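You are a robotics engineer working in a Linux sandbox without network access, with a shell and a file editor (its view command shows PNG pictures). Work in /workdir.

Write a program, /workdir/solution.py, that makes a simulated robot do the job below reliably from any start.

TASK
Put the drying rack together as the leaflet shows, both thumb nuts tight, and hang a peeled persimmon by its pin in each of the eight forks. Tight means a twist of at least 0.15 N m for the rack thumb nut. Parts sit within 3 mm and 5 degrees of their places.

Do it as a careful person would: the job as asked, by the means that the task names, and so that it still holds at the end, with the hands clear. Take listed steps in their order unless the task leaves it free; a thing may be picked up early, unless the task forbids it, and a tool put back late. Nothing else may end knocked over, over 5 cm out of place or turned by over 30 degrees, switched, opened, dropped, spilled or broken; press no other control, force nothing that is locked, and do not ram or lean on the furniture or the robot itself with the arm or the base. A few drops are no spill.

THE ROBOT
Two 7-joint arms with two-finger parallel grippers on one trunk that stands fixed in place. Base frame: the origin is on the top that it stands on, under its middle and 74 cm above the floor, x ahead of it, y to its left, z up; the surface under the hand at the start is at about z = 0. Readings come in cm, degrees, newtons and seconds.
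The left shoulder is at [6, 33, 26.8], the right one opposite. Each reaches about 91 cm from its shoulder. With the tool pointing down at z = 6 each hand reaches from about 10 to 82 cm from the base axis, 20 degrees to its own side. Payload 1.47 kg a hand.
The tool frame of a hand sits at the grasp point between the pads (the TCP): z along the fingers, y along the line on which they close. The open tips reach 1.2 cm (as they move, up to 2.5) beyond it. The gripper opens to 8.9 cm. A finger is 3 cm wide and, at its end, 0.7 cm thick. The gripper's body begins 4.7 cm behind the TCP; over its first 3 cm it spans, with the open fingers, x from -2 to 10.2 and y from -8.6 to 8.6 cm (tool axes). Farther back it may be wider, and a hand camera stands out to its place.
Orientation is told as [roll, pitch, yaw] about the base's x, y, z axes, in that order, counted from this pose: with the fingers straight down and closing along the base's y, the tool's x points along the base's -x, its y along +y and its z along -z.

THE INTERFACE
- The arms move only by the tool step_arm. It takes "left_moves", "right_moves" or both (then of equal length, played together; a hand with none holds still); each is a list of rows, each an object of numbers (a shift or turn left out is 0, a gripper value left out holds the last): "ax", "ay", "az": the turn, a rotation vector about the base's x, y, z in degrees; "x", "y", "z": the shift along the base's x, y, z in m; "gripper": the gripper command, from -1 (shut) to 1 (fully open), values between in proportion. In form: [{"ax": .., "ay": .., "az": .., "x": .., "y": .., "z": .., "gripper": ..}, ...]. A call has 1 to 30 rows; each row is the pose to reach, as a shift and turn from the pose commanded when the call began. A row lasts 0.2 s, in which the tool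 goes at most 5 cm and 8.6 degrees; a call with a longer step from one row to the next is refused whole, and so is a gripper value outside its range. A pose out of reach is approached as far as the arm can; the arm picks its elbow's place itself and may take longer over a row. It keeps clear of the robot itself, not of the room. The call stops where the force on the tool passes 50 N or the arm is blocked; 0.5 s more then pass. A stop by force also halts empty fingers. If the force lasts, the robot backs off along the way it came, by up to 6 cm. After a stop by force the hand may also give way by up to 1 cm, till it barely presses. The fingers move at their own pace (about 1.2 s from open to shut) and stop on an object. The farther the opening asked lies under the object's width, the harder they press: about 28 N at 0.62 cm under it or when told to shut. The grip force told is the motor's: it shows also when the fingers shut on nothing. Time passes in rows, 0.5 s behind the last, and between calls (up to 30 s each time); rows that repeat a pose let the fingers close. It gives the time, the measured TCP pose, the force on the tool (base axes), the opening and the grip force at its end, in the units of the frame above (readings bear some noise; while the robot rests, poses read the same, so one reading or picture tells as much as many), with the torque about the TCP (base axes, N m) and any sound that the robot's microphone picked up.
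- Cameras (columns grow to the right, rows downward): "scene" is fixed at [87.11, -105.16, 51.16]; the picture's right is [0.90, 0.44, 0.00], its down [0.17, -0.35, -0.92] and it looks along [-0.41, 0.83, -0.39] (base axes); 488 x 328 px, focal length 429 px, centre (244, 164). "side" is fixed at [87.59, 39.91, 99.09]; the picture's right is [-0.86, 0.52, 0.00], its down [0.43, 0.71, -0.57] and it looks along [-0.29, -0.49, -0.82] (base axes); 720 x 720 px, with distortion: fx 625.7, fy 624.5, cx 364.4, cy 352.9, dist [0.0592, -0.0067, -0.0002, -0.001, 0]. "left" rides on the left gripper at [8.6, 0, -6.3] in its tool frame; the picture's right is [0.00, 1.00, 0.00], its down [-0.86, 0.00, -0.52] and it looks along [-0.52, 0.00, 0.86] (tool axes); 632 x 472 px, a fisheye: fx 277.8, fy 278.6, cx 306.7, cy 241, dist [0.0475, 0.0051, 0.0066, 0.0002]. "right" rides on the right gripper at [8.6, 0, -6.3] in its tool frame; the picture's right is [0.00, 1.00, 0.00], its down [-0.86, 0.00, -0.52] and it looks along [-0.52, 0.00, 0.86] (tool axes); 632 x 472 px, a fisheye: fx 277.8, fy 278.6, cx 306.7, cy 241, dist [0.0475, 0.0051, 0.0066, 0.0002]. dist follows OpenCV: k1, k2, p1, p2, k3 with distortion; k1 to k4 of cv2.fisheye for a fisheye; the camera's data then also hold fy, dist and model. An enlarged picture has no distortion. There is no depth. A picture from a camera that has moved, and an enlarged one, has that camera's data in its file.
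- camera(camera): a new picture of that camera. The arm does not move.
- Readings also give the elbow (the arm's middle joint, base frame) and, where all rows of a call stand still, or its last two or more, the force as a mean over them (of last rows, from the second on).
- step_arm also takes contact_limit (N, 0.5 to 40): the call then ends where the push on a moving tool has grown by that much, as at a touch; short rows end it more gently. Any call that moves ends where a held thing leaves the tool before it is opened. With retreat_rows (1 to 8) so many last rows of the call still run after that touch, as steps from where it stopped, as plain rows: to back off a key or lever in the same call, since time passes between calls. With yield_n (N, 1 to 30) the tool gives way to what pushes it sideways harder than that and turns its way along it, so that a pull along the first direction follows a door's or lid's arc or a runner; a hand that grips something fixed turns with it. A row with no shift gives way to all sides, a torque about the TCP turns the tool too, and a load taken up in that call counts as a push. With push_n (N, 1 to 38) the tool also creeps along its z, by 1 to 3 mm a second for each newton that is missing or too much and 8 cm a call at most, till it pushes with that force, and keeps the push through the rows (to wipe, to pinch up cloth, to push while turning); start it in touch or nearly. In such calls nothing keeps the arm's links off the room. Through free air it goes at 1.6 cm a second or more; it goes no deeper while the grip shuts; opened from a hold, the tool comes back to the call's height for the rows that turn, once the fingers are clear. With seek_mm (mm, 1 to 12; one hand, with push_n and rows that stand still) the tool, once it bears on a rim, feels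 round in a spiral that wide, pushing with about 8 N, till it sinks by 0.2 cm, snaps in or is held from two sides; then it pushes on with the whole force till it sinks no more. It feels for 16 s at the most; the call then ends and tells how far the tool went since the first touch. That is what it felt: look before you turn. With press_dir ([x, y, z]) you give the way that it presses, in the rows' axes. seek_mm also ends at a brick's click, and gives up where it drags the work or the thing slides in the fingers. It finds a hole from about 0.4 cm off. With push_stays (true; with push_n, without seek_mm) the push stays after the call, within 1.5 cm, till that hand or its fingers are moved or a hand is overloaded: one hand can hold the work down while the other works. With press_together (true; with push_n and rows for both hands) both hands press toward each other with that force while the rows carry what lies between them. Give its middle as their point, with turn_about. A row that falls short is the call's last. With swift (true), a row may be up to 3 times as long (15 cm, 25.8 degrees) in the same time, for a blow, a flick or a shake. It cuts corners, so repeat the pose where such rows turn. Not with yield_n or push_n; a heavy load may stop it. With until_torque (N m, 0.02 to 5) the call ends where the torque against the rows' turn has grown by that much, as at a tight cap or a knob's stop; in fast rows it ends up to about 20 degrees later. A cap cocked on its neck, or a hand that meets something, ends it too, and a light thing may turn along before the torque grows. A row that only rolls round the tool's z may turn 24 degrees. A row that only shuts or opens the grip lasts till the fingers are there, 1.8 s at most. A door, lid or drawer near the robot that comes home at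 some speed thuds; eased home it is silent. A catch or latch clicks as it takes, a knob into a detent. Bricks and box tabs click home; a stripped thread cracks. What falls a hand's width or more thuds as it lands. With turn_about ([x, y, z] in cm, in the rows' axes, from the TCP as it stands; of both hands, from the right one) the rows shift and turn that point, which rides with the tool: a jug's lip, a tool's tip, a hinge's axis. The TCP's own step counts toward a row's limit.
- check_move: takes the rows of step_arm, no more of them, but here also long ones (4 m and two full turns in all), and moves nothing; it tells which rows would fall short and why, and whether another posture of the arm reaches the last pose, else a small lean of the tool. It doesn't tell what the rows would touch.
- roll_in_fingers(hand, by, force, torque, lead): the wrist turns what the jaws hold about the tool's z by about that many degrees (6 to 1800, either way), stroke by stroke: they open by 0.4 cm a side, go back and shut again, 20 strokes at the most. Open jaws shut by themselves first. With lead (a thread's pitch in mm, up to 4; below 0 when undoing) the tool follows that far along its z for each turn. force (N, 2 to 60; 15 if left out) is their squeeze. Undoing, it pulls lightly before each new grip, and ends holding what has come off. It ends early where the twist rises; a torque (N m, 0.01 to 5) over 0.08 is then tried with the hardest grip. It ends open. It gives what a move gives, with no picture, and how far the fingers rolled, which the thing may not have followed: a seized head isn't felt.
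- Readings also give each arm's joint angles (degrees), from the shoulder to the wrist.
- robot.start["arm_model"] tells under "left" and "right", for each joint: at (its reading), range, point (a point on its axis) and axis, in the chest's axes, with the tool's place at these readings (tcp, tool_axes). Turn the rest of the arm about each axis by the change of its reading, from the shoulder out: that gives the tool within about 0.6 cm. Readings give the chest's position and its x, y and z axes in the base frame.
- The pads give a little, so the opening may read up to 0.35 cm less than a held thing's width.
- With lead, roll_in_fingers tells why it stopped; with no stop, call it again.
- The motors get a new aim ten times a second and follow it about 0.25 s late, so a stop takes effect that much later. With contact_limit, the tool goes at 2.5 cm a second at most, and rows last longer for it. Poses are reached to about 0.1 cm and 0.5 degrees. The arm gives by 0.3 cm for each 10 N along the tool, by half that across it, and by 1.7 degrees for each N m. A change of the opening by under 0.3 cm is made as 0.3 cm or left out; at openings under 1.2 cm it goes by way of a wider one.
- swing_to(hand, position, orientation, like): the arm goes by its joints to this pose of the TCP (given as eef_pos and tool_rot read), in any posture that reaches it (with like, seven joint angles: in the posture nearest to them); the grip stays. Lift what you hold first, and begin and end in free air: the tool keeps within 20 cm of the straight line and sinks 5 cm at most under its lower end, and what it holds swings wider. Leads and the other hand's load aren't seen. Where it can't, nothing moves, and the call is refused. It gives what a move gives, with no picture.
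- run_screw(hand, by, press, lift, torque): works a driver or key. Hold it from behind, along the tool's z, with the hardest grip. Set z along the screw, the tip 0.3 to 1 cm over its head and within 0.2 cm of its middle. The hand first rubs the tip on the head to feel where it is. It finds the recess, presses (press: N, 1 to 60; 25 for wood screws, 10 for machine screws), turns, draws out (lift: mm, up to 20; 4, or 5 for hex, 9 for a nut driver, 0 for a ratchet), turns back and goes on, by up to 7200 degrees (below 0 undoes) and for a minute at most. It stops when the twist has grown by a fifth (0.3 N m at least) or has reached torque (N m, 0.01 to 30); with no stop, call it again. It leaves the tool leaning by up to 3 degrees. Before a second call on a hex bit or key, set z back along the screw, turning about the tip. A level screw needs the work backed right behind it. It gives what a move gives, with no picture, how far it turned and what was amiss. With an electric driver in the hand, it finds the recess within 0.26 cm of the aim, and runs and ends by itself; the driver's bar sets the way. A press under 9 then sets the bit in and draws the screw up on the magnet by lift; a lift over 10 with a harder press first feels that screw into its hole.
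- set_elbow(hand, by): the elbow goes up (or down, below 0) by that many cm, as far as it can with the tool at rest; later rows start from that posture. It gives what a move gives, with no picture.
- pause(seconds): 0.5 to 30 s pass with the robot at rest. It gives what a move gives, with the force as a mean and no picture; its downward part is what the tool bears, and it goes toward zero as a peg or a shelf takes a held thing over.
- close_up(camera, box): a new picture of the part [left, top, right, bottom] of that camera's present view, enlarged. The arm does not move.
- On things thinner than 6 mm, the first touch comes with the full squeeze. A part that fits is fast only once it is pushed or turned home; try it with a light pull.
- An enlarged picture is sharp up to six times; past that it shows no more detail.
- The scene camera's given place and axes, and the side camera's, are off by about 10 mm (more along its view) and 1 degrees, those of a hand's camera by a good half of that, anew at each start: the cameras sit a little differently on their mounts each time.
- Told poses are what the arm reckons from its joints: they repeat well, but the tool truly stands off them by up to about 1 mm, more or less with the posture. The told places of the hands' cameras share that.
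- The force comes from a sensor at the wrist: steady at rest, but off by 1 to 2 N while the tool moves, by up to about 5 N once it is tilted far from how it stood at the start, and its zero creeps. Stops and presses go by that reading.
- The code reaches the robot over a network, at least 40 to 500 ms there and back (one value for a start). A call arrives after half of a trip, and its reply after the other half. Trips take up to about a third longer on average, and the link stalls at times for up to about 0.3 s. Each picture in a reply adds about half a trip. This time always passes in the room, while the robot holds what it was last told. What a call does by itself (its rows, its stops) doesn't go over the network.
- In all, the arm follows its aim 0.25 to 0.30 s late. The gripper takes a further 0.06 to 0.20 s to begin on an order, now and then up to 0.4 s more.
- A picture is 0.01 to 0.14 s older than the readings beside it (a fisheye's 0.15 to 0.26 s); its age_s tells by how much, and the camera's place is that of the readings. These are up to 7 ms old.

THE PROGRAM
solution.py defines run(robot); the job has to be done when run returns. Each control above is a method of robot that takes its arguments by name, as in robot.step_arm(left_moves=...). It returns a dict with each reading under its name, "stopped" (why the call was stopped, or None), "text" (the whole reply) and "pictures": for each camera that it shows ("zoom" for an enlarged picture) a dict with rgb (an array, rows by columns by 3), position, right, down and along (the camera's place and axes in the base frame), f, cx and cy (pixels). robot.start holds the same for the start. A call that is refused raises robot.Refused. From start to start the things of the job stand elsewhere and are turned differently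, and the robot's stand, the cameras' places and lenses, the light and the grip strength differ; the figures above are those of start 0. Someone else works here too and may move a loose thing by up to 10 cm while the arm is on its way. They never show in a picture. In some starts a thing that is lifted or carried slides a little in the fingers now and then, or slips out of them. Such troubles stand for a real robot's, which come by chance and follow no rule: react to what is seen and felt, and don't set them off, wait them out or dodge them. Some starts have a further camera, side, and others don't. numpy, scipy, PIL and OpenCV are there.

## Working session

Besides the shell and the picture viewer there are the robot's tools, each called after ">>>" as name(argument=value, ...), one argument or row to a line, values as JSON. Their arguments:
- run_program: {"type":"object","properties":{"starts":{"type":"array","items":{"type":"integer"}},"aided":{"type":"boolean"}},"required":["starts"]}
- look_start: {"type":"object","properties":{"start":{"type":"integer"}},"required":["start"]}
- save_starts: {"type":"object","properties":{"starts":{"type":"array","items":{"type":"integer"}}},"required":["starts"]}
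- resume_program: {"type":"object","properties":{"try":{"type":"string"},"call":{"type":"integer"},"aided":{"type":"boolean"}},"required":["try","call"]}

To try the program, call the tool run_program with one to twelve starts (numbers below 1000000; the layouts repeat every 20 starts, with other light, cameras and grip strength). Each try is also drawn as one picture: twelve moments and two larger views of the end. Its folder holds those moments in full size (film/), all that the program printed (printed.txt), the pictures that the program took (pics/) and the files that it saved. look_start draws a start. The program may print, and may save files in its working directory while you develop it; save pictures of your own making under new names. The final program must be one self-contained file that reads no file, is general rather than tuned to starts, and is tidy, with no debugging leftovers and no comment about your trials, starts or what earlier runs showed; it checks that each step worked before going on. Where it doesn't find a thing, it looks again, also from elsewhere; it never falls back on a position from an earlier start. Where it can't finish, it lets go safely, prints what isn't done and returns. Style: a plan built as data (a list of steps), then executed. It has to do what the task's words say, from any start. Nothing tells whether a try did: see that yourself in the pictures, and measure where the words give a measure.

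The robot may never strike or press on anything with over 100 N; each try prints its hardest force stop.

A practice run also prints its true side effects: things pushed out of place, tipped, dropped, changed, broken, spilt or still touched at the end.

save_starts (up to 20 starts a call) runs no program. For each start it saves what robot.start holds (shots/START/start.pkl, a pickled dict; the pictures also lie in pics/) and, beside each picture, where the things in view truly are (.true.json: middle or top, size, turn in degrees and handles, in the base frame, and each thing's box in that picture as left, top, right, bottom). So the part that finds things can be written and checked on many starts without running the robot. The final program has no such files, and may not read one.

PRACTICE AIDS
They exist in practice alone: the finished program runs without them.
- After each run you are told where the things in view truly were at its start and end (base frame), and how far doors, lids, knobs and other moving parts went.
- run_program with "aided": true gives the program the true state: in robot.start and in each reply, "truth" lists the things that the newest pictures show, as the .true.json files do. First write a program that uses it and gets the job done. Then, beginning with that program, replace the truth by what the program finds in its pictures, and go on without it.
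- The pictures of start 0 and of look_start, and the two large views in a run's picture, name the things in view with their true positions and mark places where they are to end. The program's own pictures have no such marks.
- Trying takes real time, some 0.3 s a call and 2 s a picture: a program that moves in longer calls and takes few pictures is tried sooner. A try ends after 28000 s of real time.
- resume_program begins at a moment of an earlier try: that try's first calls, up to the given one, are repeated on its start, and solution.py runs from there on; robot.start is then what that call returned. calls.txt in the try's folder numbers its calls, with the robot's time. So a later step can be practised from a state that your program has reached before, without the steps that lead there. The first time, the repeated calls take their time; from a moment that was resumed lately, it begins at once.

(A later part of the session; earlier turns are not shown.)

>>> run_program(
  starts=[1001,1002,1003,1004,1005,1006,1007,1008,1009,1010,1011,1012],
)

```text
start 1001: the program ran to its end; ended at 1018 s after 556 calls; force stops 0; side effects: none; picture: runs/033_start1001/film.png
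truly, at the start (base frame, cm): drying rack base middle [48.2, -6.8, 2.4], turned 90.0 degrees; rack post middle [43.0, -40.5, 7.1], turned 85.0 degrees; rack post middle [43.7, -31.6, 7.1], turned 85.0 degrees; fork rail middle [52.5, 27.0, 2.3], turned -180.0 degrees; peeled persimmon middle [63.6, -46.0, 3.8], turned 85.0 degrees; peeled persimmon middle [64.3, -37.9, 3.8], turned 122.0 degrees; peeled persimmon middle [67.4, -29.3, 3.8], turned -146.0 degrees; peeled persimmon middle [54.6, -45.3, 3.8], turned -164.0 degrees; peeled persimmon middle [55.3, -37.1, 3.8], turned -127.0 degrees; peeled persimmon middle [56.0, -28.9, 3.8], turned -90.0 degrees; peeled persimmon middle [63.0, 15.0, 3.8], turned -48.0 degrees; peeled persimmon middle [54.5, 15.0, 3.8], turned -11.0 degrees; rack thumb nut middle [48.5, 15.0, 1.5], turned 86.0 degrees; rack thumb nut middle [38.4, 14.0, 1.5], turned 63.0 degrees; drying rack leaflet middle [24.0, -8.4, 13.3], turned 90.0 degrees; fork rail tray middle [52.5, 22.0, 0.8], turned 90.0 degrees
truly, at the end (base frame, cm): drying rack base middle [48.1, -6.8, 2.4], turned 90.0 degrees; rack post middle [48.1, -14.8, 8.6], turned 88.0 degrees; rack post middle [48.0, 1.2, 8.6], turned 87.0 degrees; fork rail middle [48.0, -6.8, 13.3], turned 91.0 degrees; peeled persimmon middle [52.9, -18.7, 10.0], turned 86.0 degrees; peeled persimmon middle [52.7, -10.7, 10.0], turned 132.0 degrees; peeled persimmon middle [52.7, -2.7, 10.0], turned -136.0 degrees; peeled persimmon middle [43.8, -18.8, 10.0], turned -147.0 degrees; peeled persimmon middle [43.6, -10.7, 10.0], turned -126.0 degrees; peeled persimmon middle [43.4, -2.8, 10.0], turned -104.0 degrees; peeled persimmon middle [52.4, 5.2, 10.0], turned -34.0 degrees; peeled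 persimmon middle [43.4, 5.1, 10.0], turned -2.0 degrees; rack thumb nut middle [48.0, 1.2, 15.0], turned 80.0 degrees; rack thumb nut middle [48.1, -14.8, 15.0], turned 33.0 degrees; patchwork cloth middle [32.1, 48.3, 2.4], its own corners [[31.8, 49.5, 0.6], [35.0, 59.9, 0.6], [29.1, 44.6, 3.1], [35.2, 43.0, 1.4]], 15% lying open; flat bamboo basket middle [34.5, 49.5, 1.8], turned 90.0 degrees
The rack is built and all eight persimmons hang in it.

start 1002: the program ran to its end; ended at 1218 s after 617 calls; force stops 0; side effects: none; picture: runs/033_start1002/film.png
truly, at the start (base frame, cm): drying rack base middle [51.8, -4.5, 2.4], turned 176.0 degrees; rack post middle [41.5, -42.5, 7.1], turned 90.0 degrees; rack post middle [41.5, -33.5, 7.1], turned 90.0 degrees; fork rail middle [52.0, 27.4, 2.3], turned -179.0 degrees; peeled persimmon middle [62.5, -46.2, 3.8], turned 90.0 degrees; peeled persimmon middle [62.5, -38.0, 3.8], turned 127.0 degrees; peeled persimmon middle [66.8, -21.9, 3.3], turned 14.0 degrees; peeled persimmon middle [53.5, -46.2, 3.8], turned -159.0 degrees; peeled persimmon middle [53.5, -38.0, 3.8], turned -122.0 degrees; peeled persimmon middle [53.5, -29.8, 3.8], turned -85.0 degrees; peeled persimmon middle [62.7, 15.5, 3.8], turned -47.0 degrees; peeled persimmon middle [54.2, 15.4, 3.8], turned -10.0 degrees; rack thumb nut middle [47.7, 14.1, 1.5], turned -91.0 degrees; rack thumb nut middle [39.6, 12.3, 1.5], turned -151.0 degrees; drying rack leaflet middle [24.2, -6.5, 13.3], turned 92.0 degrees; persimmon tray middle [52.5, -38.0, 1.3], turned 90.0 degrees
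truly, at the end (base frame, cm): drying rack base middle [51.8, -4.6, 2.4], turned 176.0 degrees; rack post middle [59.7, -5.1, 8.6], turned 83.0 degrees; rack post middle [43.8, -4.0, 8.6], turned 83.0 degrees; fork rail middle [51.9, -4.7, 13.3], turned 176.0 degrees; peeled persimmon middle [55.5, -9.5, 10.0], turned 174.0 degrees; peeled persimmon middle [56.2, -0.5, 10.0], turned 34.0 degrees; peeled persimmon middle [63.6, -10.1, 10.0], turned 79.0 degrees; peeled persimmon middle [39.6, -8.5, 10.0], turned -63.0 degrees; peeled persimmon middle [40.2, 0.7, 10.0], turned -48.0 degrees; peeled persimmon middle [47.6, -9.0, 10.0], turned -18.0 degrees; peeled persimmon middle [64.1, -1.0, 10.0], turned -130.0 degrees; peeled persimmon middle [48.3, 0.1, 10.0], turned -100.0 degrees; rack thumb nut middle [59.7, -5.1, 15.0], turned -99.0 degrees; rack thumb nut middle [43.8, -4.0, 15.0], turned 122.0 degrees; patchwork cloth middle [32.0, 48.3, 2.4], its own corners [[31.7, 49.5, 0.6], [35.0, 59.9, 0.6], [29.1, 44.7, 3.1], [35.2, 43.0, 1.4]], 15% lying open; flat bamboo basket middle [34.5, 49.5, 1.8], turned 90.0 degrees
the post at the first socket: the right hand was stopped: stopped in row 5 (right hand): the held thing left the tool; the commanded pose is now the measured one
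the persimmon at fork 1: the persimmon has moved
The rack is built and all eight persimmons hang in it.

start 1003: the program ran to its end; ended at 1081 s after 570 calls; force stops 0; side effects: none; picture: runs/033_start1003/film.png
truly, at the start (base frame, cm): drying rack base middle [51.4, -7.2, 2.4], turned 164.0 degrees; rack post middle [43.2, -37.9, 7.1], turned 86.0 degrees; rack post middle [43.8, -28.9, 7.1], turned 86.0 degrees; fork rail middle [52.5, 27.0, 2.3], turned -180.0 degrees; peeled persimmon middle [63.9, -43.0, 3.8], turned 86.0 degrees; peeled persimmon middle [64.4, -34.8, 3.8], turned 123.0 degrees; peeled persimmon middle [65.0, -26.7, 3.8], turned 160.0 degrees; peeled persimmon middle [54.9, -42.4, 3.8], turned -163.0 degrees; peeled persimmon middle [51.3, -33.9, 3.8], turned 99.0 degrees; peeled persimmon middle [56.0, -26.0, 3.8], turned -89.0 degrees; peeled persimmon middle [63.0, 15.0, 3.8], turned -48.0 degrees; peeled persimmon middle [54.5, 15.0, 3.8], turned -11.0 degrees; rack thumb nut middle [45.2, 13.4, 1.5], turned 178.0 degrees; rack thumb nut middle [34.1, 21.1, 1.0], turned -79.0 degrees; fork rail tray middle [52.5, 22.0, 0.8], turned 90.0 degrees; drying rack leaflet middle [23.6, -8.8, 13.3], turned 93.0 degrees
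truly, at the end (base frame, cm): drying rack base middle [51.4, -7.2, 2.4], turned 164.0 degrees; rack post middle [59.1, -9.4, 8.6], turned 71.0 degrees; rack post middle [43.8, -4.9, 8.6], turned 161.0 degrees; fork rail middle [51.5, -7.2, 13.3], turned 164.0 degrees; peeled persimmon middle [61.9, -14.8, 10.0], turned 157.0 degrees; peeled persimmon middle [56.7, -3.9, 10.0], turned -166.0 degrees; peeled persimmon middle [64.2, -6.0, 10.0], turned 40.0 degrees; peeled persimmon middle [46.5, -10.5, 10.0], turned -77.0 degrees; peeled persimmon middle [38.7, -8.2, 10.0], turned -174.0 degrees; peeled persimmon middle [54.1, -12.4, 10.0], turned -35.0 degrees; peeled persimmon middle [48.9, -1.7, 10.0], turned -136.0 degrees; peeled persimmon middle [41.2, 0.4, 10.0], turned -92.0 degrees; rack thumb nut middle [59.1, -9.4, 15.0], turned 111.0 degrees; rack thumb nut middle [43.8, -4.9, 15.0], turned -70.0 degrees; patchwork cloth middle [32.0, 48.3, 2.4], its own corners [[31.7, 49.5, 0.6], [35.0, 59.9, 0.6], [29.1, 44.7, 3.1], [35.2, 43.0, 1.4]], 15% lying open; flat bamboo basket middle [34.5, 49.5, 1.8], turned 90.0 degrees
The rack is built and all eight persimmons hang in it.

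start 1004: the program ran to its end; ended at 1072 s after 579 calls; force stops 0; side effects: none; picture: runs/033_start1004/film.png
truly, at the start (base frame, cm): drying rack base middle [52.8, -4.4, 2.4], turned -15.0 degrees; rack post middle [43.4, -42.9, 7.1], turned 89.0 degrees; rack post middle [43.5, -33.9, 7.1], turned 89.0 degrees; fork rail middle [52.5, 27.0, 2.3], turned -180.0 degrees; peeled persimmon middle [64.3, -46.9, 3.8], turned 89.0 degrees; peeled persimmon middle [64.5, -38.7, 3.8], turned 126.0 degrees; peeled persimmon middle [67.4, -21.4, 3.3], turned -104.0 degrees; peeled persimmon middle [55.3, -46.8, 3.8], turned -160.0 degrees; peeled persimmon middle [55.5, -38.6, 3.8], turned -123.0 degrees; peeled persimmon middle [55.6, -30.4, 3.8], turned -86.0 degrees; peeled persimmon middle [63.0, 15.0, 3.8], turned -48.0 degrees; peeled persimmon middle [54.9, 13.3, 3.8], turned 90.0 degrees; rack thumb nut middle [48.4, 11.7, 1.5], turned 43.0 degrees; rack thumb nut middle [43.0, 11.9, 1.5], turned -178.0 degrees; fork rail tray middle [52.5, 22.0, 0.8], turned 90.0 degrees; drying rack leaflet middle [23.9, -2.9, 13.3], turned 90.0 degrees
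truly, at the end (base frame, cm): drying rack base middle [52.9, -4.4, 2.4], turned -15.0 degrees; rack post middle [60.6, -6.4, 8.6], turned 74.0 degrees; rack post middle [45.2, -2.4, 8.6], turned 164.0 degrees; fork rail middle [52.9, -4.4, 13.3], turned 166.0 degrees; peeled persimmon middle [55.6, -9.8, 10.0], turned 172.0 degrees; peeled persimmon middle [63.4, -11.8, 10.0], turned -153.0 degrees; peeled persimmon middle [57.9, -0.9, 10.0], turned -37.0 degrees; peeled persimmon middle [40.1, -5.8, 10.0], turned -59.0 degrees; peeled persimmon middle [47.9, -7.7, 10.0], turned -30.0 degrees; peeled persimmon middle [42.4, 3.0, 10.0], turned -26.0 degrees; peeled persimmon middle [65.6, -2.9, 10.0], turned -145.0 degrees; peeled persimmon middle [50.1, 1.0, 10.0], turned 7.0 degrees; rack thumb nut middle [60.6, -6.4, 15.0], turned 24.0 degrees; rack thumb nut middle [45.2, -2.4, 15.0], turned 117.0 degrees; patchwork cloth middle [32.0, 48.3, 2.4], its own corners [[31.7, 49.5, 0.6], [35.0, 59.9, 0.6], [29.1, 44.7, 3.1], [35.2, 43.0, 1.4]], 15% lying open; flat bamboo basket middle [34.5, 49.5, 1.8], turned 90.0 degrees
The rack is built and all eight persimmons hang in it.

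start 1005: the program ran to its end; ended at 1084 s after 577 calls; force stops 0; side effects: none; picture: runs/033_start1005/film.png
truly, at the start (base frame, cm): drying rack base middle [49.1, -7.4, 2.4], turned 87.0 degrees; rack post middle [43.3, -42.8, 7.1], turned 92.0 degrees; rack post middle [42.9, -33.8, 7.1], turned 92.0 degrees; fork rail middle [52.5, 27.0, 2.3], turned -180.0 degrees; peeled persimmon middle [64.4, -45.6, 3.8], turned 92.0 degrees; peeled persimmon middle [64.1, -37.4, 3.8], turned 129.0 degrees; peeled persimmon middle [63.7, -29.2, 3.8], turned 166.0 degrees; peeled persimmon middle [55.4, -46.0, 3.8], turned -157.0 degrees; peeled persimmon middle [55.1, -37.8, 3.8], turned -120.0 degrees; peeled persimmon middle [54.7, -29.6, 3.8], turned -83.0 degrees; peeled persimmon middle [63.0, 15.0, 3.8], turned -48.0 degrees; peeled persimmon middle [54.5, 15.0, 3.8], turned -11.0 degrees; rack thumb nut middle [44.6, 13.9, 1.5], turned 89.0 degrees; rack thumb nut middle [39.8, 12.2, 1.5], turned -149.0 degrees; drying rack leaflet middle [24.8, -6.8, 13.3], turned 90.0 degrees; fork rail tray middle [52.5, 22.0, 0.8], turned 90.0 degrees
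truly, at the end (base frame, cm): drying rack base middle [49.0, -7.3, 2.4], turned 87.0 degrees; rack post middle [48.6, -15.3, 8.6], turned 85.0 degrees; rack post middle [49.4, 0.7, 8.6], turned 85.0 degrees; fork rail middle [49.0, -7.3, 13.3], turned 88.0 degrees; peeled persimmon middle [53.2, -19.5, 10.0], turned 93.0 degrees; peeled persimmon middle [53.5, -11.4, 10.0], turned 146.0 degrees; peeled persimmon middle [53.7, -3.5, 10.0], turned 168.0 degrees; peeled persimmon middle [44.3, -11.1, 10.0], turned -138.0 degrees; peeled persimmon middle [44.1, -19.1, 10.0], turned -118.0 degrees; peeled persimmon middle [44.5, -3.1, 10.0], turned -92.0 degrees; peeled persimmon middle [54.0, 4.5, 10.0], turned -28.0 degrees; peeled persimmon middle [44.9, 4.8, 10.0], turned 13.0 degrees; rack thumb nut middle [49.4, 0.7, 15.0], turned 29.0 degrees; rack thumb nut middle [48.6, -15.3, 15.0], turned 125.0 degrees; patchwork cloth middle [32.0, 48.3, 2.4], its own corners [[31.7, 49.5, 0.6], [35.0, 59.9, 0.6], [29.1, 44.7, 3.1], [35.2, 43.0, 1.4]], 15% lying open; flat bamboo basket middle [34.5, 49.5, 1.8], turned 90.0 degrees
the persimmon at fork 5: the persimmon has moved
The rack is built and all eight persimmons hang in it.

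start 1006: the program ran to its end; ended at 1109 s after 587 calls; force stops 0; side effects: none; picture: runs/033_start1006/film.png
truly, at the start (base frame, cm): drying rack base middle [55.7, -8.6, 2.4], turned 89.0 degrees; rack post middle [40.9, -42.6, 7.1], turned 90.0 degrees; rack post middle [40.9, -33.6, 7.1], turned 90.0 degrees; fork rail middle [51.9, 25.7, 2.3], turned 179.0 degrees; peeled persimmon middle [61.9, -46.5, 3.8], turned 90.0 degrees; peeled persimmon middle [61.9, -38.3, 3.8], turned 127.0 degrees; peeled persimmon middle [62.0, -30.1, 3.8], turned 164.0 degrees; peeled persimmon middle [52.9, -46.4, 3.8], turned -159.0 degrees; peeled persimmon middle [52.9, -38.2, 3.8], turned -122.0 degrees; peeled persimmon middle [53.0, -30.0, 3.8], turned -85.0 degrees; peeled persimmon middle [62.2, 13.5, 3.8], turned -49.0 degrees; peeled persimmon middle [53.7, 13.7, 3.8], turned -12.0 degrees; rack thumb nut middle [46.2, 13.8, 1.5], turned 89.0 degrees; rack thumb nut middle [42.7, 10.1, 1.5], turned -153.0 degrees; drying rack leaflet middle [23.8, -13.1, 13.3], turned 90.0 degrees; persimmon tray middle [51.9, -38.2, 1.3], turned 90.0 degrees
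truly, at the end (base frame, cm): drying rack base middle [55.7, -8.6, 2.4], turned 89.0 degrees; rack post middle [55.5, -16.5, 8.6], turned 87.0 degrees; rack post middle [55.9, -0.6, 8.6], turned 87.0 degrees; fork rail middle [55.6, -8.7, 13.3], turned 89.0 degrees; peeled persimmon middle [60.1, -20.7, 10.0], turned 95.0 degrees; peeled persimmon middle [60.3, -12.6, 10.0], turned 129.0 degrees; peeled persimmon middle [60.4, -4.6, 10.0], turned 152.0 degrees; peeled persimmon middle [51.0, -20.6, 10.0], turned -154.0 degrees; peeled persimmon middle [51.1, -12.7, 10.0], turned -111.0 degrees; peeled persimmon middle [51.2, -4.7, 10.0], turned -103.0 degrees; peeled persimmon middle [60.4, 3.3, 10.0], turned -44.0 degrees; peeled persimmon middle [51.3, 3.5, 10.0], turned 21.0 degrees; rack thumb nut middle [55.9, -0.6, 15.0], turned 80.0 degrees; rack thumb nut middle [55.5, -16.5, 15.0], turned 127.0 degrees; patchwork cloth middle [32.0, 48.3, 2.4], its own corners [[31.7, 49.5, 0.6], [35.0, 59.9, 0.6], [29.1, 44.7, 3.1], [35.2, 43.0, 1.4]], 15% lying open; flat bamboo basket middle [34.5, 49.5, 1.8], turned 90.0 degrees
the persimmon at fork 6: the persimmon has moved
The rack is built and all eight persimmons hang in it.

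start 1007: the program ran to its end; ended at 1101 s after 575 calls; force stops 0; side effects: none; picture: runs/033_start1007/film.png
truly, at the start (base frame, cm): drying rack base middle [51.0, -5.5, 2.4], turned -174.0 degrees; rack post middle [42.0, -43.2, 7.1], turned 93.0 degrees; rack post middle [41.5, -34.2, 7.1], turned 93.0 degrees; fork rail middle [54.4, 28.2, 2.3], turned 1.0 degrees; peeled persimmon middle [63.2, -45.8, 3.8], turned 93.0 degrees; peeled persimmon middle [62.7, -37.6, 3.8], turned 130.0 degrees; peeled persimmon middle [62.3, -29.4, 3.8], turned 167.0 degrees; peeled persimmon middle [54.2, -46.3, 3.8], turned -156.0 degrees; peeled persimmon middle [53.8, -38.1, 3.8], turned -119.0 degrees; peeled persimmon middle [53.3, -29.9, 3.8], turned -82.0 degrees; peeled persimmon middle [61.2, 15.0, 3.8], turned 85.0 degrees; peeled persimmon middle [52.8, 10.3, 3.8], turned -19.0 degrees; rack thumb nut middle [47.5, 16.7, 1.5], turned 20.0 degrees; rack thumb nut middle [40.1, 9.2, 1.5], turned -154.0 degrees; drying rack leaflet middle [23.5, -1.6, 13.3], turned 93.0 degrees; persimmon tray middle [52.8, -38.1, 1.3], turned 93.0 degrees
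truly, at the end (base frame, cm): drying rack base middle [50.9, -5.4, 2.4], turned -174.0 degrees; rack post middle [58.8, -4.6, 8.6], turned 95.0 degrees; rack post middle [43.0, -6.3, 8.6], turned 95.0 degrees; fork rail middle [50.9, -5.4, 13.3], turned 7.0 degrees; peeled persimmon middle [46.3, -1.5, 10.0], turned 38.0 degrees; peeled persimmon middle [55.4, -9.4, 10.0], turned -124.0 degrees; peeled persimmon middle [63.3, -8.6, 10.0], turned -88.0 degrees; peeled persimmon middle [39.5, -11.2, 10.0], turned -46.0 degrees; peeled persimmon middle [38.5, -2.4, 10.0], turned 160.0 degrees; peeled persimmon middle [47.5, -10.5, 10.0], turned 22.0 degrees; peeled persimmon middle [62.3, 0.4, 10.0], turned 28.0 degrees; peeled persimmon middle [54.4, -0.6, 10.0], turned -136.0 degrees; rack thumb nut middle [58.8, -4.6, 15.0], turned -91.0 degrees; rack thumb nut middle [43.0, -6.3, 15.0], turned -179.0 degrees; patchwork cloth middle [32.0, 48.3, 2.4], its own corners [[31.7, 49.5, 0.6], [35.0, 59.9, 0.6], [29.1, 44.7, 3.1], [35.2, 43.0, 1.4]], 15% lying open; flat bamboo basket middle [34.5, 49.5, 1.8], turned 90.0 degrees
The rack is built and all eight persimmons hang in it.

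start 1008: the program ran to its end; ended at 1876 s after 844 calls; force stops 0; side effects: none; picture: runs/033_start1008/film.png
truly, at the start (base frame, cm): drying rack base middle [53.7, -7.8, 2.4], turned -9.0 degrees; rack post middle [41.2, -41.6, 7.1], turned 83.0 degrees; rack post middle [42.3, -32.6, 7.1], turned 83.0 degrees; fork rail middle [55.3, 26.9, 2.3], turned 179.0 degrees; peeled persimmon middle [61.6, -47.8, 3.8], turned 83.0 degrees; peeled persimmon middle [62.6, -39.6, 3.8], turned 120.0 degrees; peeled persimmon middle [63.5, -31.5, 3.8], turned 157.0 degrees; peeled persimmon middle [49.7, -46.8, 3.8], turned -66.0 degrees; peeled persimmon middle [53.6, -38.5, 3.8], turned -129.0 degrees; peeled persimmon middle [54.6, -30.4, 3.8], turned -92.0 degrees; peeled persimmon middle [63.0, 15.0, 3.8], turned -48.0 degrees; peeled persimmon middle [54.5, 15.0, 3.8], turned -11.0 degrees; rack thumb nut middle [40.2, 16.1, 1.5], turned 10.0 degrees; rack thumb nut middle [35.9, 6.0, 1.3], turned -16.0 degrees; drying rack leaflet middle [24.0, -8.0, 13.3], turned 90.0 degrees; persimmon tray middle [52.6, -38.4, 1.3], turned 83.0 degrees
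truly, at the end (base frame, cm): drying rack base middle [53.7, -7.8, 2.4], turned -9.0 degrees; rack post middle [61.6, -9.0, 8.6], turned 79.0 degrees; rack post middle [45.8, -6.6, 8.6], turned 79.0 degrees; fork rail middle [53.7, -7.9, 13.3], turned 172.0 degrees; peeled persimmon middle [57.1, -13.0, 10.0], turned 175.0 degrees; peeled persimmon middle [65.0, -14.1, 10.0], turned -167.0 degrees; peeled persimmon middle [66.3, -5.1, 10.0], turned 42.0 degrees; peeled persimmon middle [41.3, -10.7, 10.0], turned 28.0 degrees; peeled persimmon middle [49.1, -11.8, 10.0], turned -34.0 degrees; peeled persimmon middle [42.6, -1.7, 10.0], turned -17.0 degrees; peeled persimmon middle [58.2, -4.0, 10.0], turned -141.0 degrees; peeled persimmon middle [50.4, -2.8, 10.0], turned -93.0 degrees; rack thumb nut middle [61.6, -9.0, 15.0], turned 30.0 degrees; rack thumb nut middle [45.8, -6.6, 15.0], turned -19.0 degrees; patchwork cloth middle [32.0, 48.3, 2.4], its own corners [[31.7, 49.5, 0.6], [35.0, 59.9, 0.6], [29.1, 44.7, 3.1], [35.2, 43.0, 1.4]], 15% lying open; flat bamboo basket middle [34.5, 49.5, 1.8], turned 90.0 degrees
the thumb nut at the first stud: the thumb nut isn't where it was seen
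the thumb nut at the second stud: the thumb nut isn't where it was seen
the thumb nut at the second stud: the thumb nut isn't where it was seen
the thumb nut at the second stud: the thumb nut isn't where it was seen
The rack is built and all eight persimmons hang in it.

start 1009: the program ran to its end; ended at 1050 s after 549 calls; force stops 0; side effects: none; picture: runs/033_start1009/film.png
truly, at the start (base frame, cm): drying rack base middle [57.2, -7.6, 2.4], turned -41.0 degrees; rack post middle [42.8, -42.3, 7.1], turned 89.0 degrees; rack post middle [43.0, -33.3, 7.1], turned 89.0 degrees; fork rail middle [52.5, 27.0, 2.3], turned -180.0 degrees; peeled persimmon middle [63.7, -46.5, 3.8], turned 89.0 degrees; peeled persimmon middle [63.9, -38.3, 3.8], turned 126.0 degrees; peeled persimmon middle [64.1, -30.1, 3.8], turned 163.0 degrees; peeled persimmon middle [48.2, -46.2, 3.8], turned 85.0 degrees; peeled persimmon middle [50.4, -38.4, 3.8], turned -10.0 degrees; peeled persimmon middle [55.1, -29.9, 3.8], turned -86.0 degrees; peeled persimmon middle [63.0, 15.0, 3.8], turned -48.0 degrees; peeled persimmon middle [54.5, 15.0, 3.8], turned -11.0 degrees; rack thumb nut middle [46.5, 13.7, 1.5], turned 20.0 degrees; rack thumb nut middle [38.1, 7.0, 1.0], turned -25.0 degrees; drying rack leaflet middle [23.6, -7.9, 13.3], turned 87.0 degrees; fork rail tray middle [52.5, 22.0, 0.8], turned 90.0 degrees
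truly, at the end (base frame, cm): drying rack base middle [57.2, -7.6, 2.4], turned -41.0 degrees; rack post middle [63.2, -12.8, 8.6], turned 137.0 degrees; rack post middle [51.1, -2.4, 8.6], turned 136.0 degrees; fork rail middle [57.2, -7.7, 13.3], turned 140.0 degrees; peeled persimmon middle [69.3, -11.9, 10.0], turned 155.0 degrees; peeled persimmon middle [63.5, -18.8, 10.0], turned -178.0 degrees; peeled persimmon middle [63.3, -6.8, 10.0], turned -145.0 degrees; peeled persimmon middle [45.0, -3.2, 10.0], turned 138.0 degrees; peeled persimmon middle [51.3, -8.5, 10.0], turned 52.0 degrees; peeled persimmon middle [57.3, -13.7, 10.0], turned -45.0 degrees; peeled persimmon middle [57.2, -1.7, 10.0], turned -158.0 degrees; peeled persimmon middle [51.0, 3.5, 10.0], turned -115.0 degrees; rack thumb nut middle [63.2, -12.8, 15.0], turned -5.0 degrees; rack thumb nut middle [51.1, -2.4, 15.0], turned -95.0 degrees; patchwork cloth middle [32.0, 48.3, 2.4], its own corners [[31.7, 49.5, 0.6], [35.0, 59.9, 0.6], [29.1, 44.7, 3.1], [35.2, 43.0, 1.4]], 15% lying open; flat bamboo basket middle [34.5, 49.5, 1.8], turned 90.0 degrees
The rack is built and all eight persimmons hang in it.

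start 1010: the program ran to its end; ended at 1421 s after 705 calls; force stops 0; side effects: none; picture: runs/033_start1010/film.png
truly, at the start (base frame, cm): drying rack base middle [54.6, -5.1, 2.4], turned 14.0 degrees; rack post middle [41.8, -41.8, 7.1], turned 86.0 degrees; rack post middle [42.4, -32.9, 7.1], turned 86.0 degrees; fork rail middle [52.5, 27.0, 2.3], turned -180.0 degrees; peeled persimmon middle [62.5, -47.0, 3.8], turned 86.0 degrees; peeled persimmon middle [63.0, -38.8, 3.8], turned 123.0 degrees; peeled persimmon middle [66.8, -29.3, 3.8], turned -156.0 degrees; peeled persimmon middle [53.5, -46.3, 3.8], turned -163.0 degrees; peeled persimmon middle [54.0, -38.2, 3.8], turned -126.0 degrees; peeled persimmon middle [54.6, -30.0, 3.8], turned -89.0 degrees; peeled persimmon middle [63.0, 15.0, 3.8], turned -48.0 degrees; peeled persimmon middle [54.5, 15.0, 3.8], turned -11.0 degrees; rack thumb nut middle [42.4, 13.8, 1.5], turned 30.0 degrees; rack thumb nut middle [28.2, 17.9, 1.0], turned -33.0 degrees; drying rack leaflet middle [24.0, -8.0, 13.3], turned 90.0 degrees; fork rail tray middle [52.5, 22.0, 0.8], turned 90.0 degrees
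truly, at the end (base frame, cm): drying rack base middle [54.5, -5.1, 2.4], turned 14.0 degrees; rack post middle [62.2, -3.1, 8.6], turned 103.0 degrees; rack post middle [46.8, -7.1, 8.6], turned 102.0 degrees; fork rail middle [54.6, -5.1, 13.3], turned -165.0 degrees; peeled persimmon middle [51.9, -10.4, 10.0], turned -163.0 degrees; peeled persimmon middle [59.6, -8.4, 10.0], turned -116.0 degrees; peeled persimmon middle [67.4, -6.4, 10.0], turned -49.0 degrees; peeled persimmon middle [44.1, -12.4, 10.0], turned -48.0 degrees; peeled persimmon middle [41.8, -3.8, 10.0], turned 155.0 degrees; peeled persimmon middle [49.5, -1.7, 10.0], turned -158.0 degrees; peeled persimmon middle [64.9, 2.4, 10.0], turned -95.0 degrees; peeled persimmon middle [57.3, 0.3, 10.0], turned -71.0 degrees; rack thumb nut middle [62.2, -3.1, 15.0], turned -35.0 degrees; rack thumb nut middle [46.8, -7.1, 15.0], turned -40.0 degrees; patchwork cloth middle [32.0, 48.3, 2.4], its own corners [[31.7, 49.5, 0.6], [35.0, 59.9, 0.6], [29.1, 44.7, 3.1], [35.2, 43.0, 1.4]], 15% lying open; flat bamboo basket middle [34.5, 49.5, 1.8], turned 90.0 degrees
the thumb nut at the first stud: the right hand was stopped: stopped in row 22 (right hand): the held thing left the tool; the commanded pose is now the measured one
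the thumb nut at the first stud: the left hand fell short of its goal
The rack is built and all eight persimmons hang in it.

start 1011: the program ran to its end; ended at 1069 s after 579 calls; force stops 0; side effects: none; picture: runs/033_start1011/film.png
truly, at the start (base frame, cm): drying rack base middle [49.6, -9.1, 2.4], turned 90.0 degrees; rack post middle [43.4, -43.1, 7.1], turned 91.0 degrees; rack post middle [43.3, -34.1, 7.1], turned 91.0 degrees; fork rail middle [52.4, 25.9, 2.3], turned -179.0 degrees; peeled persimmon middle [64.5, -46.4, 3.8], turned 91.0 degrees; peeled persimmon middle [64.4, -38.2, 3.8], turned 128.0 degrees; peeled persimmon middle [64.2, -30.0, 3.8], turned 165.0 degrees; peeled persimmon middle [55.5, -46.6, 3.8], turned -158.0 degrees; peeled persimmon middle [55.4, -38.4, 3.8], turned -121.0 degrees; peeled persimmon middle [55.2, -30.2, 3.8], turned -84.0 degrees; peeled persimmon middle [63.1, 14.1, 3.8], turned -47.0 degrees; peeled persimmon middle [54.6, 14.0, 3.8], turned -10.0 degrees; rack thumb nut middle [46.6, 9.5, 1.5], turned -20.0 degrees; rack thumb nut middle [42.4, 17.0, 1.5], turned 85.0 degrees; drying rack leaflet middle [24.9, 1.7, 13.3], turned 91.0 degrees; fork rail tray middle [52.5, 20.9, 0.8], turned 91.0 degrees
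truly, at the end (base frame, cm): drying rack base middle [49.5, -9.2, 2.4], turned 89.0 degrees; rack post middle [49.4, -17.2, 8.6], turned 87.0 degrees; rack post middle [49.6, -1.2, 8.6], turned 87.0 degrees; fork rail middle [49.4, -9.3, 13.3], turned 90.0 degrees; peeled persimmon middle [53.9, -21.3, 10.0], turned 90.0 degrees; peeled persimmon middle [53.9, -13.3, 10.0], turned 135.0 degrees; peeled persimmon middle [54.0, -5.4, 10.0], turned 169.0 degrees; peeled persimmon middle [44.8, -21.3, 10.0], turned -146.0 degrees; peeled persimmon middle [44.8, -13.3, 10.0], turned -131.0 degrees; peeled persimmon middle [44.8, -5.3, 10.0], turned -32.0 degrees; peeled persimmon middle [54.0, 2.6, 10.0], turned -28.0 degrees; peeled persimmon middle [44.7, 2.7, 10.0], turned -1.0 degrees; rack thumb nut middle [49.6, -1.2, 15.0], turned -101.0 degrees; rack thumb nut middle [49.4, -17.2, 15.0], turned -10.0 degrees; patchwork cloth middle [32.0, 48.3, 2.4], its own corners [[31.7, 49.5, 0.6], [35.0, 59.9, 0.6], [29.1, 44.7, 3.1], [35.2, 43.0, 1.4]], 15% lying open; flat bamboo basket middle [34.5, 49.5, 1.8], turned 90.0 degrees
The rack is built and all eight persimmons hang in it.

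start 1012: the program ran to its end; ended at 1094 s after 582 calls; force stops 0; side effects: none; picture: runs/033_start1012/film.png
truly, at the start (base frame, cm): drying rack base middle [52.0, -10.7, 2.4], turned 156.0 degrees; rack post middle [40.7, -42.9, 7.1], turned 91.0 degrees; rack post middle [40.6, -33.9, 7.1], turned 91.0 degrees; fork rail middle [52.5, 27.0, 2.3], turned -180.0 degrees; peeled persimmon middle [61.7, -46.4, 3.8], turned 91.0 degrees; peeled persimmon middle [63.9, -38.8, 3.8], turned 126.0 degrees; peeled persimmon middle [61.6, -30.0, 3.8], turned 165.0 degrees; peeled persimmon middle [46.4, -46.4, 3.8], turned 84.0 degrees; peeled persimmon middle [52.7, -38.3, 3.8], turned -121.0 degrees; peeled persimmon middle [52.6, -30.1, 3.8], turned -84.0 degrees; peeled persimmon middle [63.0, 15.0, 3.8], turned -48.0 degrees; peeled persimmon middle [54.5, 15.0, 3.8], turned -11.0 degrees; rack thumb nut middle [47.0, 12.2, 1.5], turned 159.0 degrees; rack thumb nut middle [36.4, 7.1, 1.0], turned -6.0 degrees; drying rack leaflet middle [24.0, -8.0, 13.3], turned 90.0 degrees; fork rail tray middle [52.5, 22.0, 0.8], turned 90.0 degrees
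truly, at the end (base frame, cm): drying rack base middle [51.9, -10.8, 2.4], turned 155.0 degrees; rack post middle [59.1, -14.1, 8.6], turned 63.0 degrees; rack post middle [44.6, -7.5, 8.6], turned 152.0 degrees; fork rail middle [51.9, -10.9, 13.3], turned 155.0 degrees; peeled persimmon middle [61.0, -20.0, 10.0], turned 158.0 degrees; peeled persimmon middle [64.8, -11.7, 10.0], turned 13.0 degrees; peeled persimmon middle [57.5, -8.4, 10.0], turned -131.0 degrees; peeled persimmon middle [39.2, -10.1, 10.0], turned 171.0 degrees; peeled persimmon middle [46.3, -13.4, 10.0], turned -61.0 degrees; peeled persimmon middle [53.7, -16.8, 10.0], turned -15.0 degrees; peeled persimmon middle [50.3, -5.1, 10.0], turned -146.0 degrees; peeled persimmon middle [43.0, -1.8, 10.0], turned -114.0 degrees; rack thumb nut middle [59.1, -14.1, 15.0], turned 101.0 degrees; rack thumb nut middle [44.6, -7.5, 15.0], turned 13.0 degrees; patchwork cloth middle [32.0, 48.3, 2.4], its own corners [[31.7, 49.5, 0.6], [35.0, 59.9, 0.6], [29.1, 44.7, 3.1], [35.2, 43.0, 1.4]], 15% lying open; flat bamboo basket middle [34.5, 49.5, 1.8], turned 90.0 degrees
The rack is built and all eight persimmons hang in it.
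```

View /workdir/runs/033_start1008/film.png

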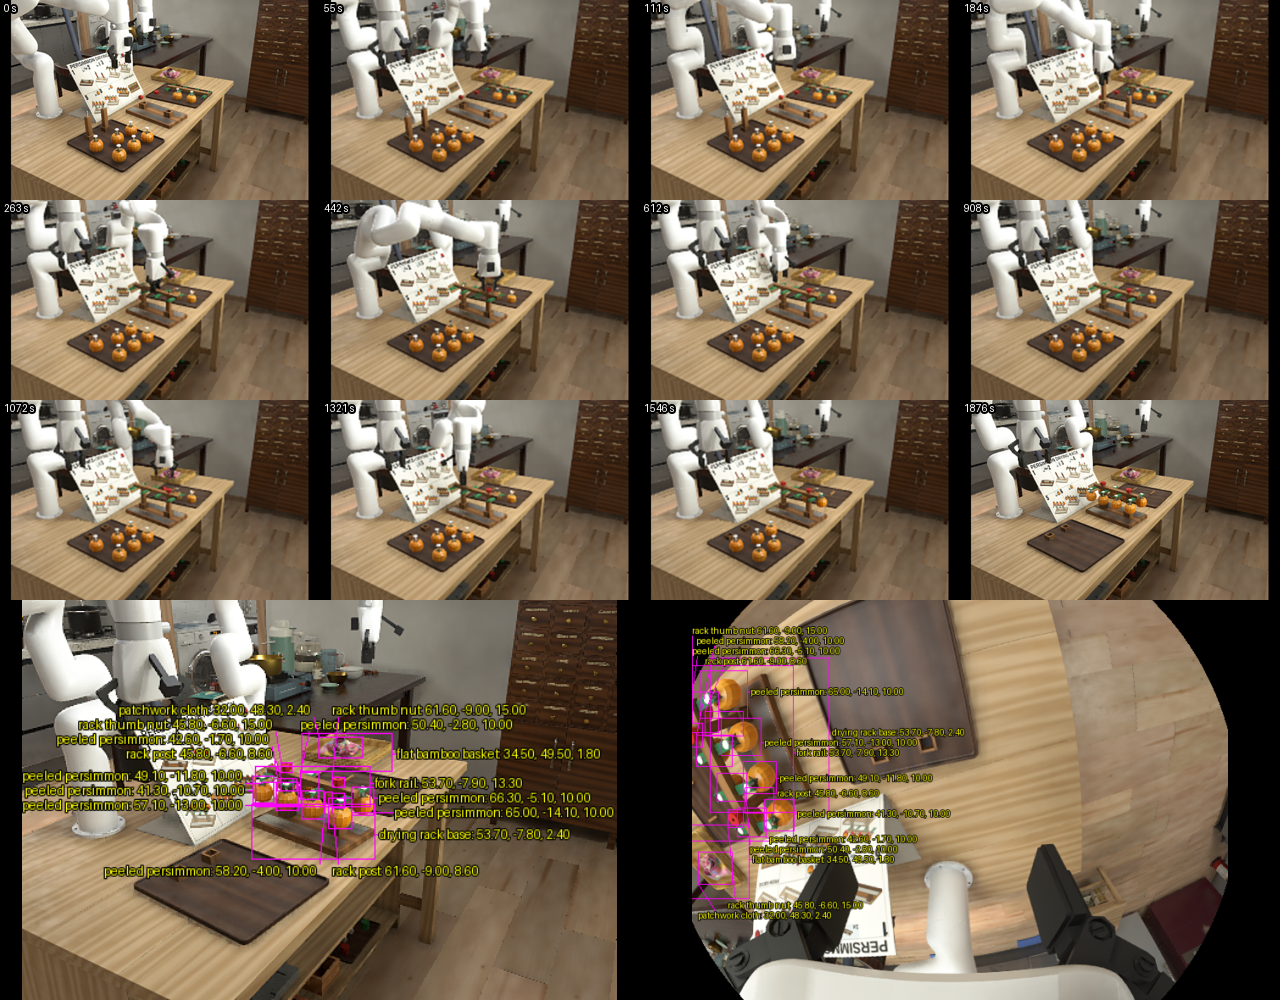

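```bash
cd /workdir; ls runs/033_start1008 | head; ls runs/033_start1008/pics | wc -l; cat runs/033_start1008/printed.txt; sed -n 120,330p runs/033_start1008/calls.txt | cut -c1-110 | grep -n "close_up\|camera" | head -80
```

```text
calls.txt
film
film.png
pics
printed.txt
solution.py
308
the thumb nut at the first stud: the thumb nut isn't where it was seen
the thumb nut at the second stud: the thumb nut isn't where it was seen
the thumb nut at the second stud: the thumb nut isn't where it was seen
the thumb nut at the second stud: the thumb nut isn't where it was seen
The rack is built and all eight persimmons hang in it.
3:122 270.9 s close_up
6:125 275.9 s close_up
9:128 283.5 s close_up
12:131 294.1 s close_up
17:136 310.8 s camera
19:138 314.1 s camera
21:140 317.4 s camera
26:145 327.1 s camera
28:147 330.4 s camera
30:149 333.8 s camera
33:152 360.5 s close_up
36:155 368.7 s close_up
44:163 394.9 s close_up
51:170 409.0 s close_up
52:171 409.4 s close_up
65:184 433.5 s close_up
150:269 600.9 s close_up
155:274 613.5 s close_up
158:277 621.1 s close_up
161:280 631.8 s close_up
167:286 650.5 s camera
169:288 653.8 s camera
171:290 657.2 s camera
174:293 664.1 s camera
176:295 667.5 s camera
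178:297 670.8 s camera
183:302 703.4 s close_up
186:305 711.1 s close_up
189:308 721.8 s close_up
200:319 746.4 s close_up
208:327 761.6 s close_up
```

```bash
cd /workdir && grep "close_up" runs/033_start1008/calls.txt | awk '{print $1}' | tr '\n' ' '; echo; ls runs/033_start1008/pics | grep zoom.png | tr '\n' ' '; cat dev/mont.py
```

```text
25 27 29 31 33 37 39 41 43 45 49 52 59 60 70 73 76 82 83 94 98 101 107 108 122 125 128 131 152 155 163 170 171 184 269 274 277 280 302 305 308 319 327 335 338 341 364 367 370 393 396 399 421 428 439 442 445 467 475 482 485 488 497 505 516 519 522 526 532 533 542 624 629 632 640 641 650 657 660 666 667 680 683 686 692 693 702 707 710 717 718 726 729 732 738 739 748 752 755 761 762 771 775 778 784 785 794 798 801 807 808 817 821 824 827 830 833 836 839 842 
032_zoom.png 034_zoom.png 037_zoom.png 039_zoom.png 042_zoom.png 048_zoom.png 050_zoom.png 053_zoom.png 055_zoom.png 058_zoom.png 064_zoom.png 067_zoom.png 076_zoom.png 077_zoom.png 090_zoom.png 093_zoom.png 097_zoom.png 104_zoom.png 105_zoom.png 118_zoom.png 123_zoom.png 126_zoom.png 133_zoom.png 134_zoom.png 150_zoom.png 153_zoom.png 157_zoom.png 160_zoom.png 184_zoom.png 187_zoom.png 196_zoom.png 204_zoom.png 205_zoom.png 219_zoom.png 310_zoom.png 316_zoom.png 319_zoom.png 322_zoom.png 346_zoom.png 349_zoom.png 352_zoom.png 364_zoom.png 372_zoom.png 381_zoom.png 384_zoom.png 387_zoom.png 412_zoom.png 415_zoom.png 418_zoom.png 443_zoom.png 446_zoom.png 449_zoom.png 472_zoom.png 479_zoom.png 490_zoom.png 493_zoom.png 497_zoom.png 519_zoom.png 527_zoom.png 534_zoom.png 538_zoom.png 541_zoom.png 550_zoom.png 559_zoom.png 570_zoom.png 573_zoom.png 576_zoom.png 580_zoom.png 587_zoom.png 588_zoom.png 597_zoom.png 681_zoom.png 686_zoom.png 689_zoom.png 698_zoom.png 699_zoom.png 708_zoom.png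 715_zoom.png 718_zoom.png 724_zoom.png 725_zoom.png 739_zoom.png 742_zoom.png 745_zoom.png 751_zoom.png 752_zoom.png 761_zoom.png 766_zoom.png 769_zoom.png 777_zoom.png 778_zoom.png 786_zoom.png 789_zoom.png 792_zoom.png 798_zoom.png 799_zoom.png 808_zoom.png 812_zoom.png 815_zoom.png 821_zoom.png 822_zoom.png 832_zoom.png 836_zoom.png 839_zoom.png 845_zoom.png 846_zoom.png 855_zoom.png 859_zoom.png 862_zoom.png 869_zoom.png 870_zoom.png 879_zoom.png 883_zoom.png 886_zoom.png 889_zoom.png 892_zoom.png 895_zoom.png 898_zoom.png 901_zoom.png 904_zoom.png import sys,cv2,numpy as np,os
def mont(files,out,cols=3,w=None):
    ims=[]
    for f in files:
        im=cv2.imread(f) if isinstance(f,str) else f
        if w: im=cv2.resize(im,(w,int(im.shape[0]*w/im.shape[1])),interpolation=cv2.INTER_AREA)
        im=np.ascontiguousarray(im)
        if isinstance(f,str): cv2.putText(im,os.path.basename(f)[:-4],(4,16),0,0.55,(0,255,255),1)
        ims.append(im)
    H=max(i.shape[0] for i in ims);W=max(i.shape[1] for i in ims)
    ims=[cv2.copyMakeBorder(i,0,H-i.shape[0],0,W-i.shape[1],0) for i in ims]
    while len(ims)%cols: ims.append(np.zeros_like(ims[0]))
    cv2.imwrite(out,np.vstack([np.hstack(ims[i:i+cols]) for i in range(0,len(ims),cols)]),[cv2.IMWRITE_JPEG_QUALITY,92])
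if __name__=='__main__':
    mont(sys.argv[4:],sys.argv[1],int(sys.argv[2]),int(sys.argv[3]) or None)
```

```bash
cd /workdir/runs/033_start1008/pics && python3 /workdir/dev/mont.py /tmp/m.jpg 6 260 $(for n in 153 157 160 184 187 316 319 322 346 349 352 364 372 381 384 387 412 415 418 443 446 449 472 479 490 493 497 519 527 534; do echo ${n}_zoom.png; done)
```

```text
(no output)
```

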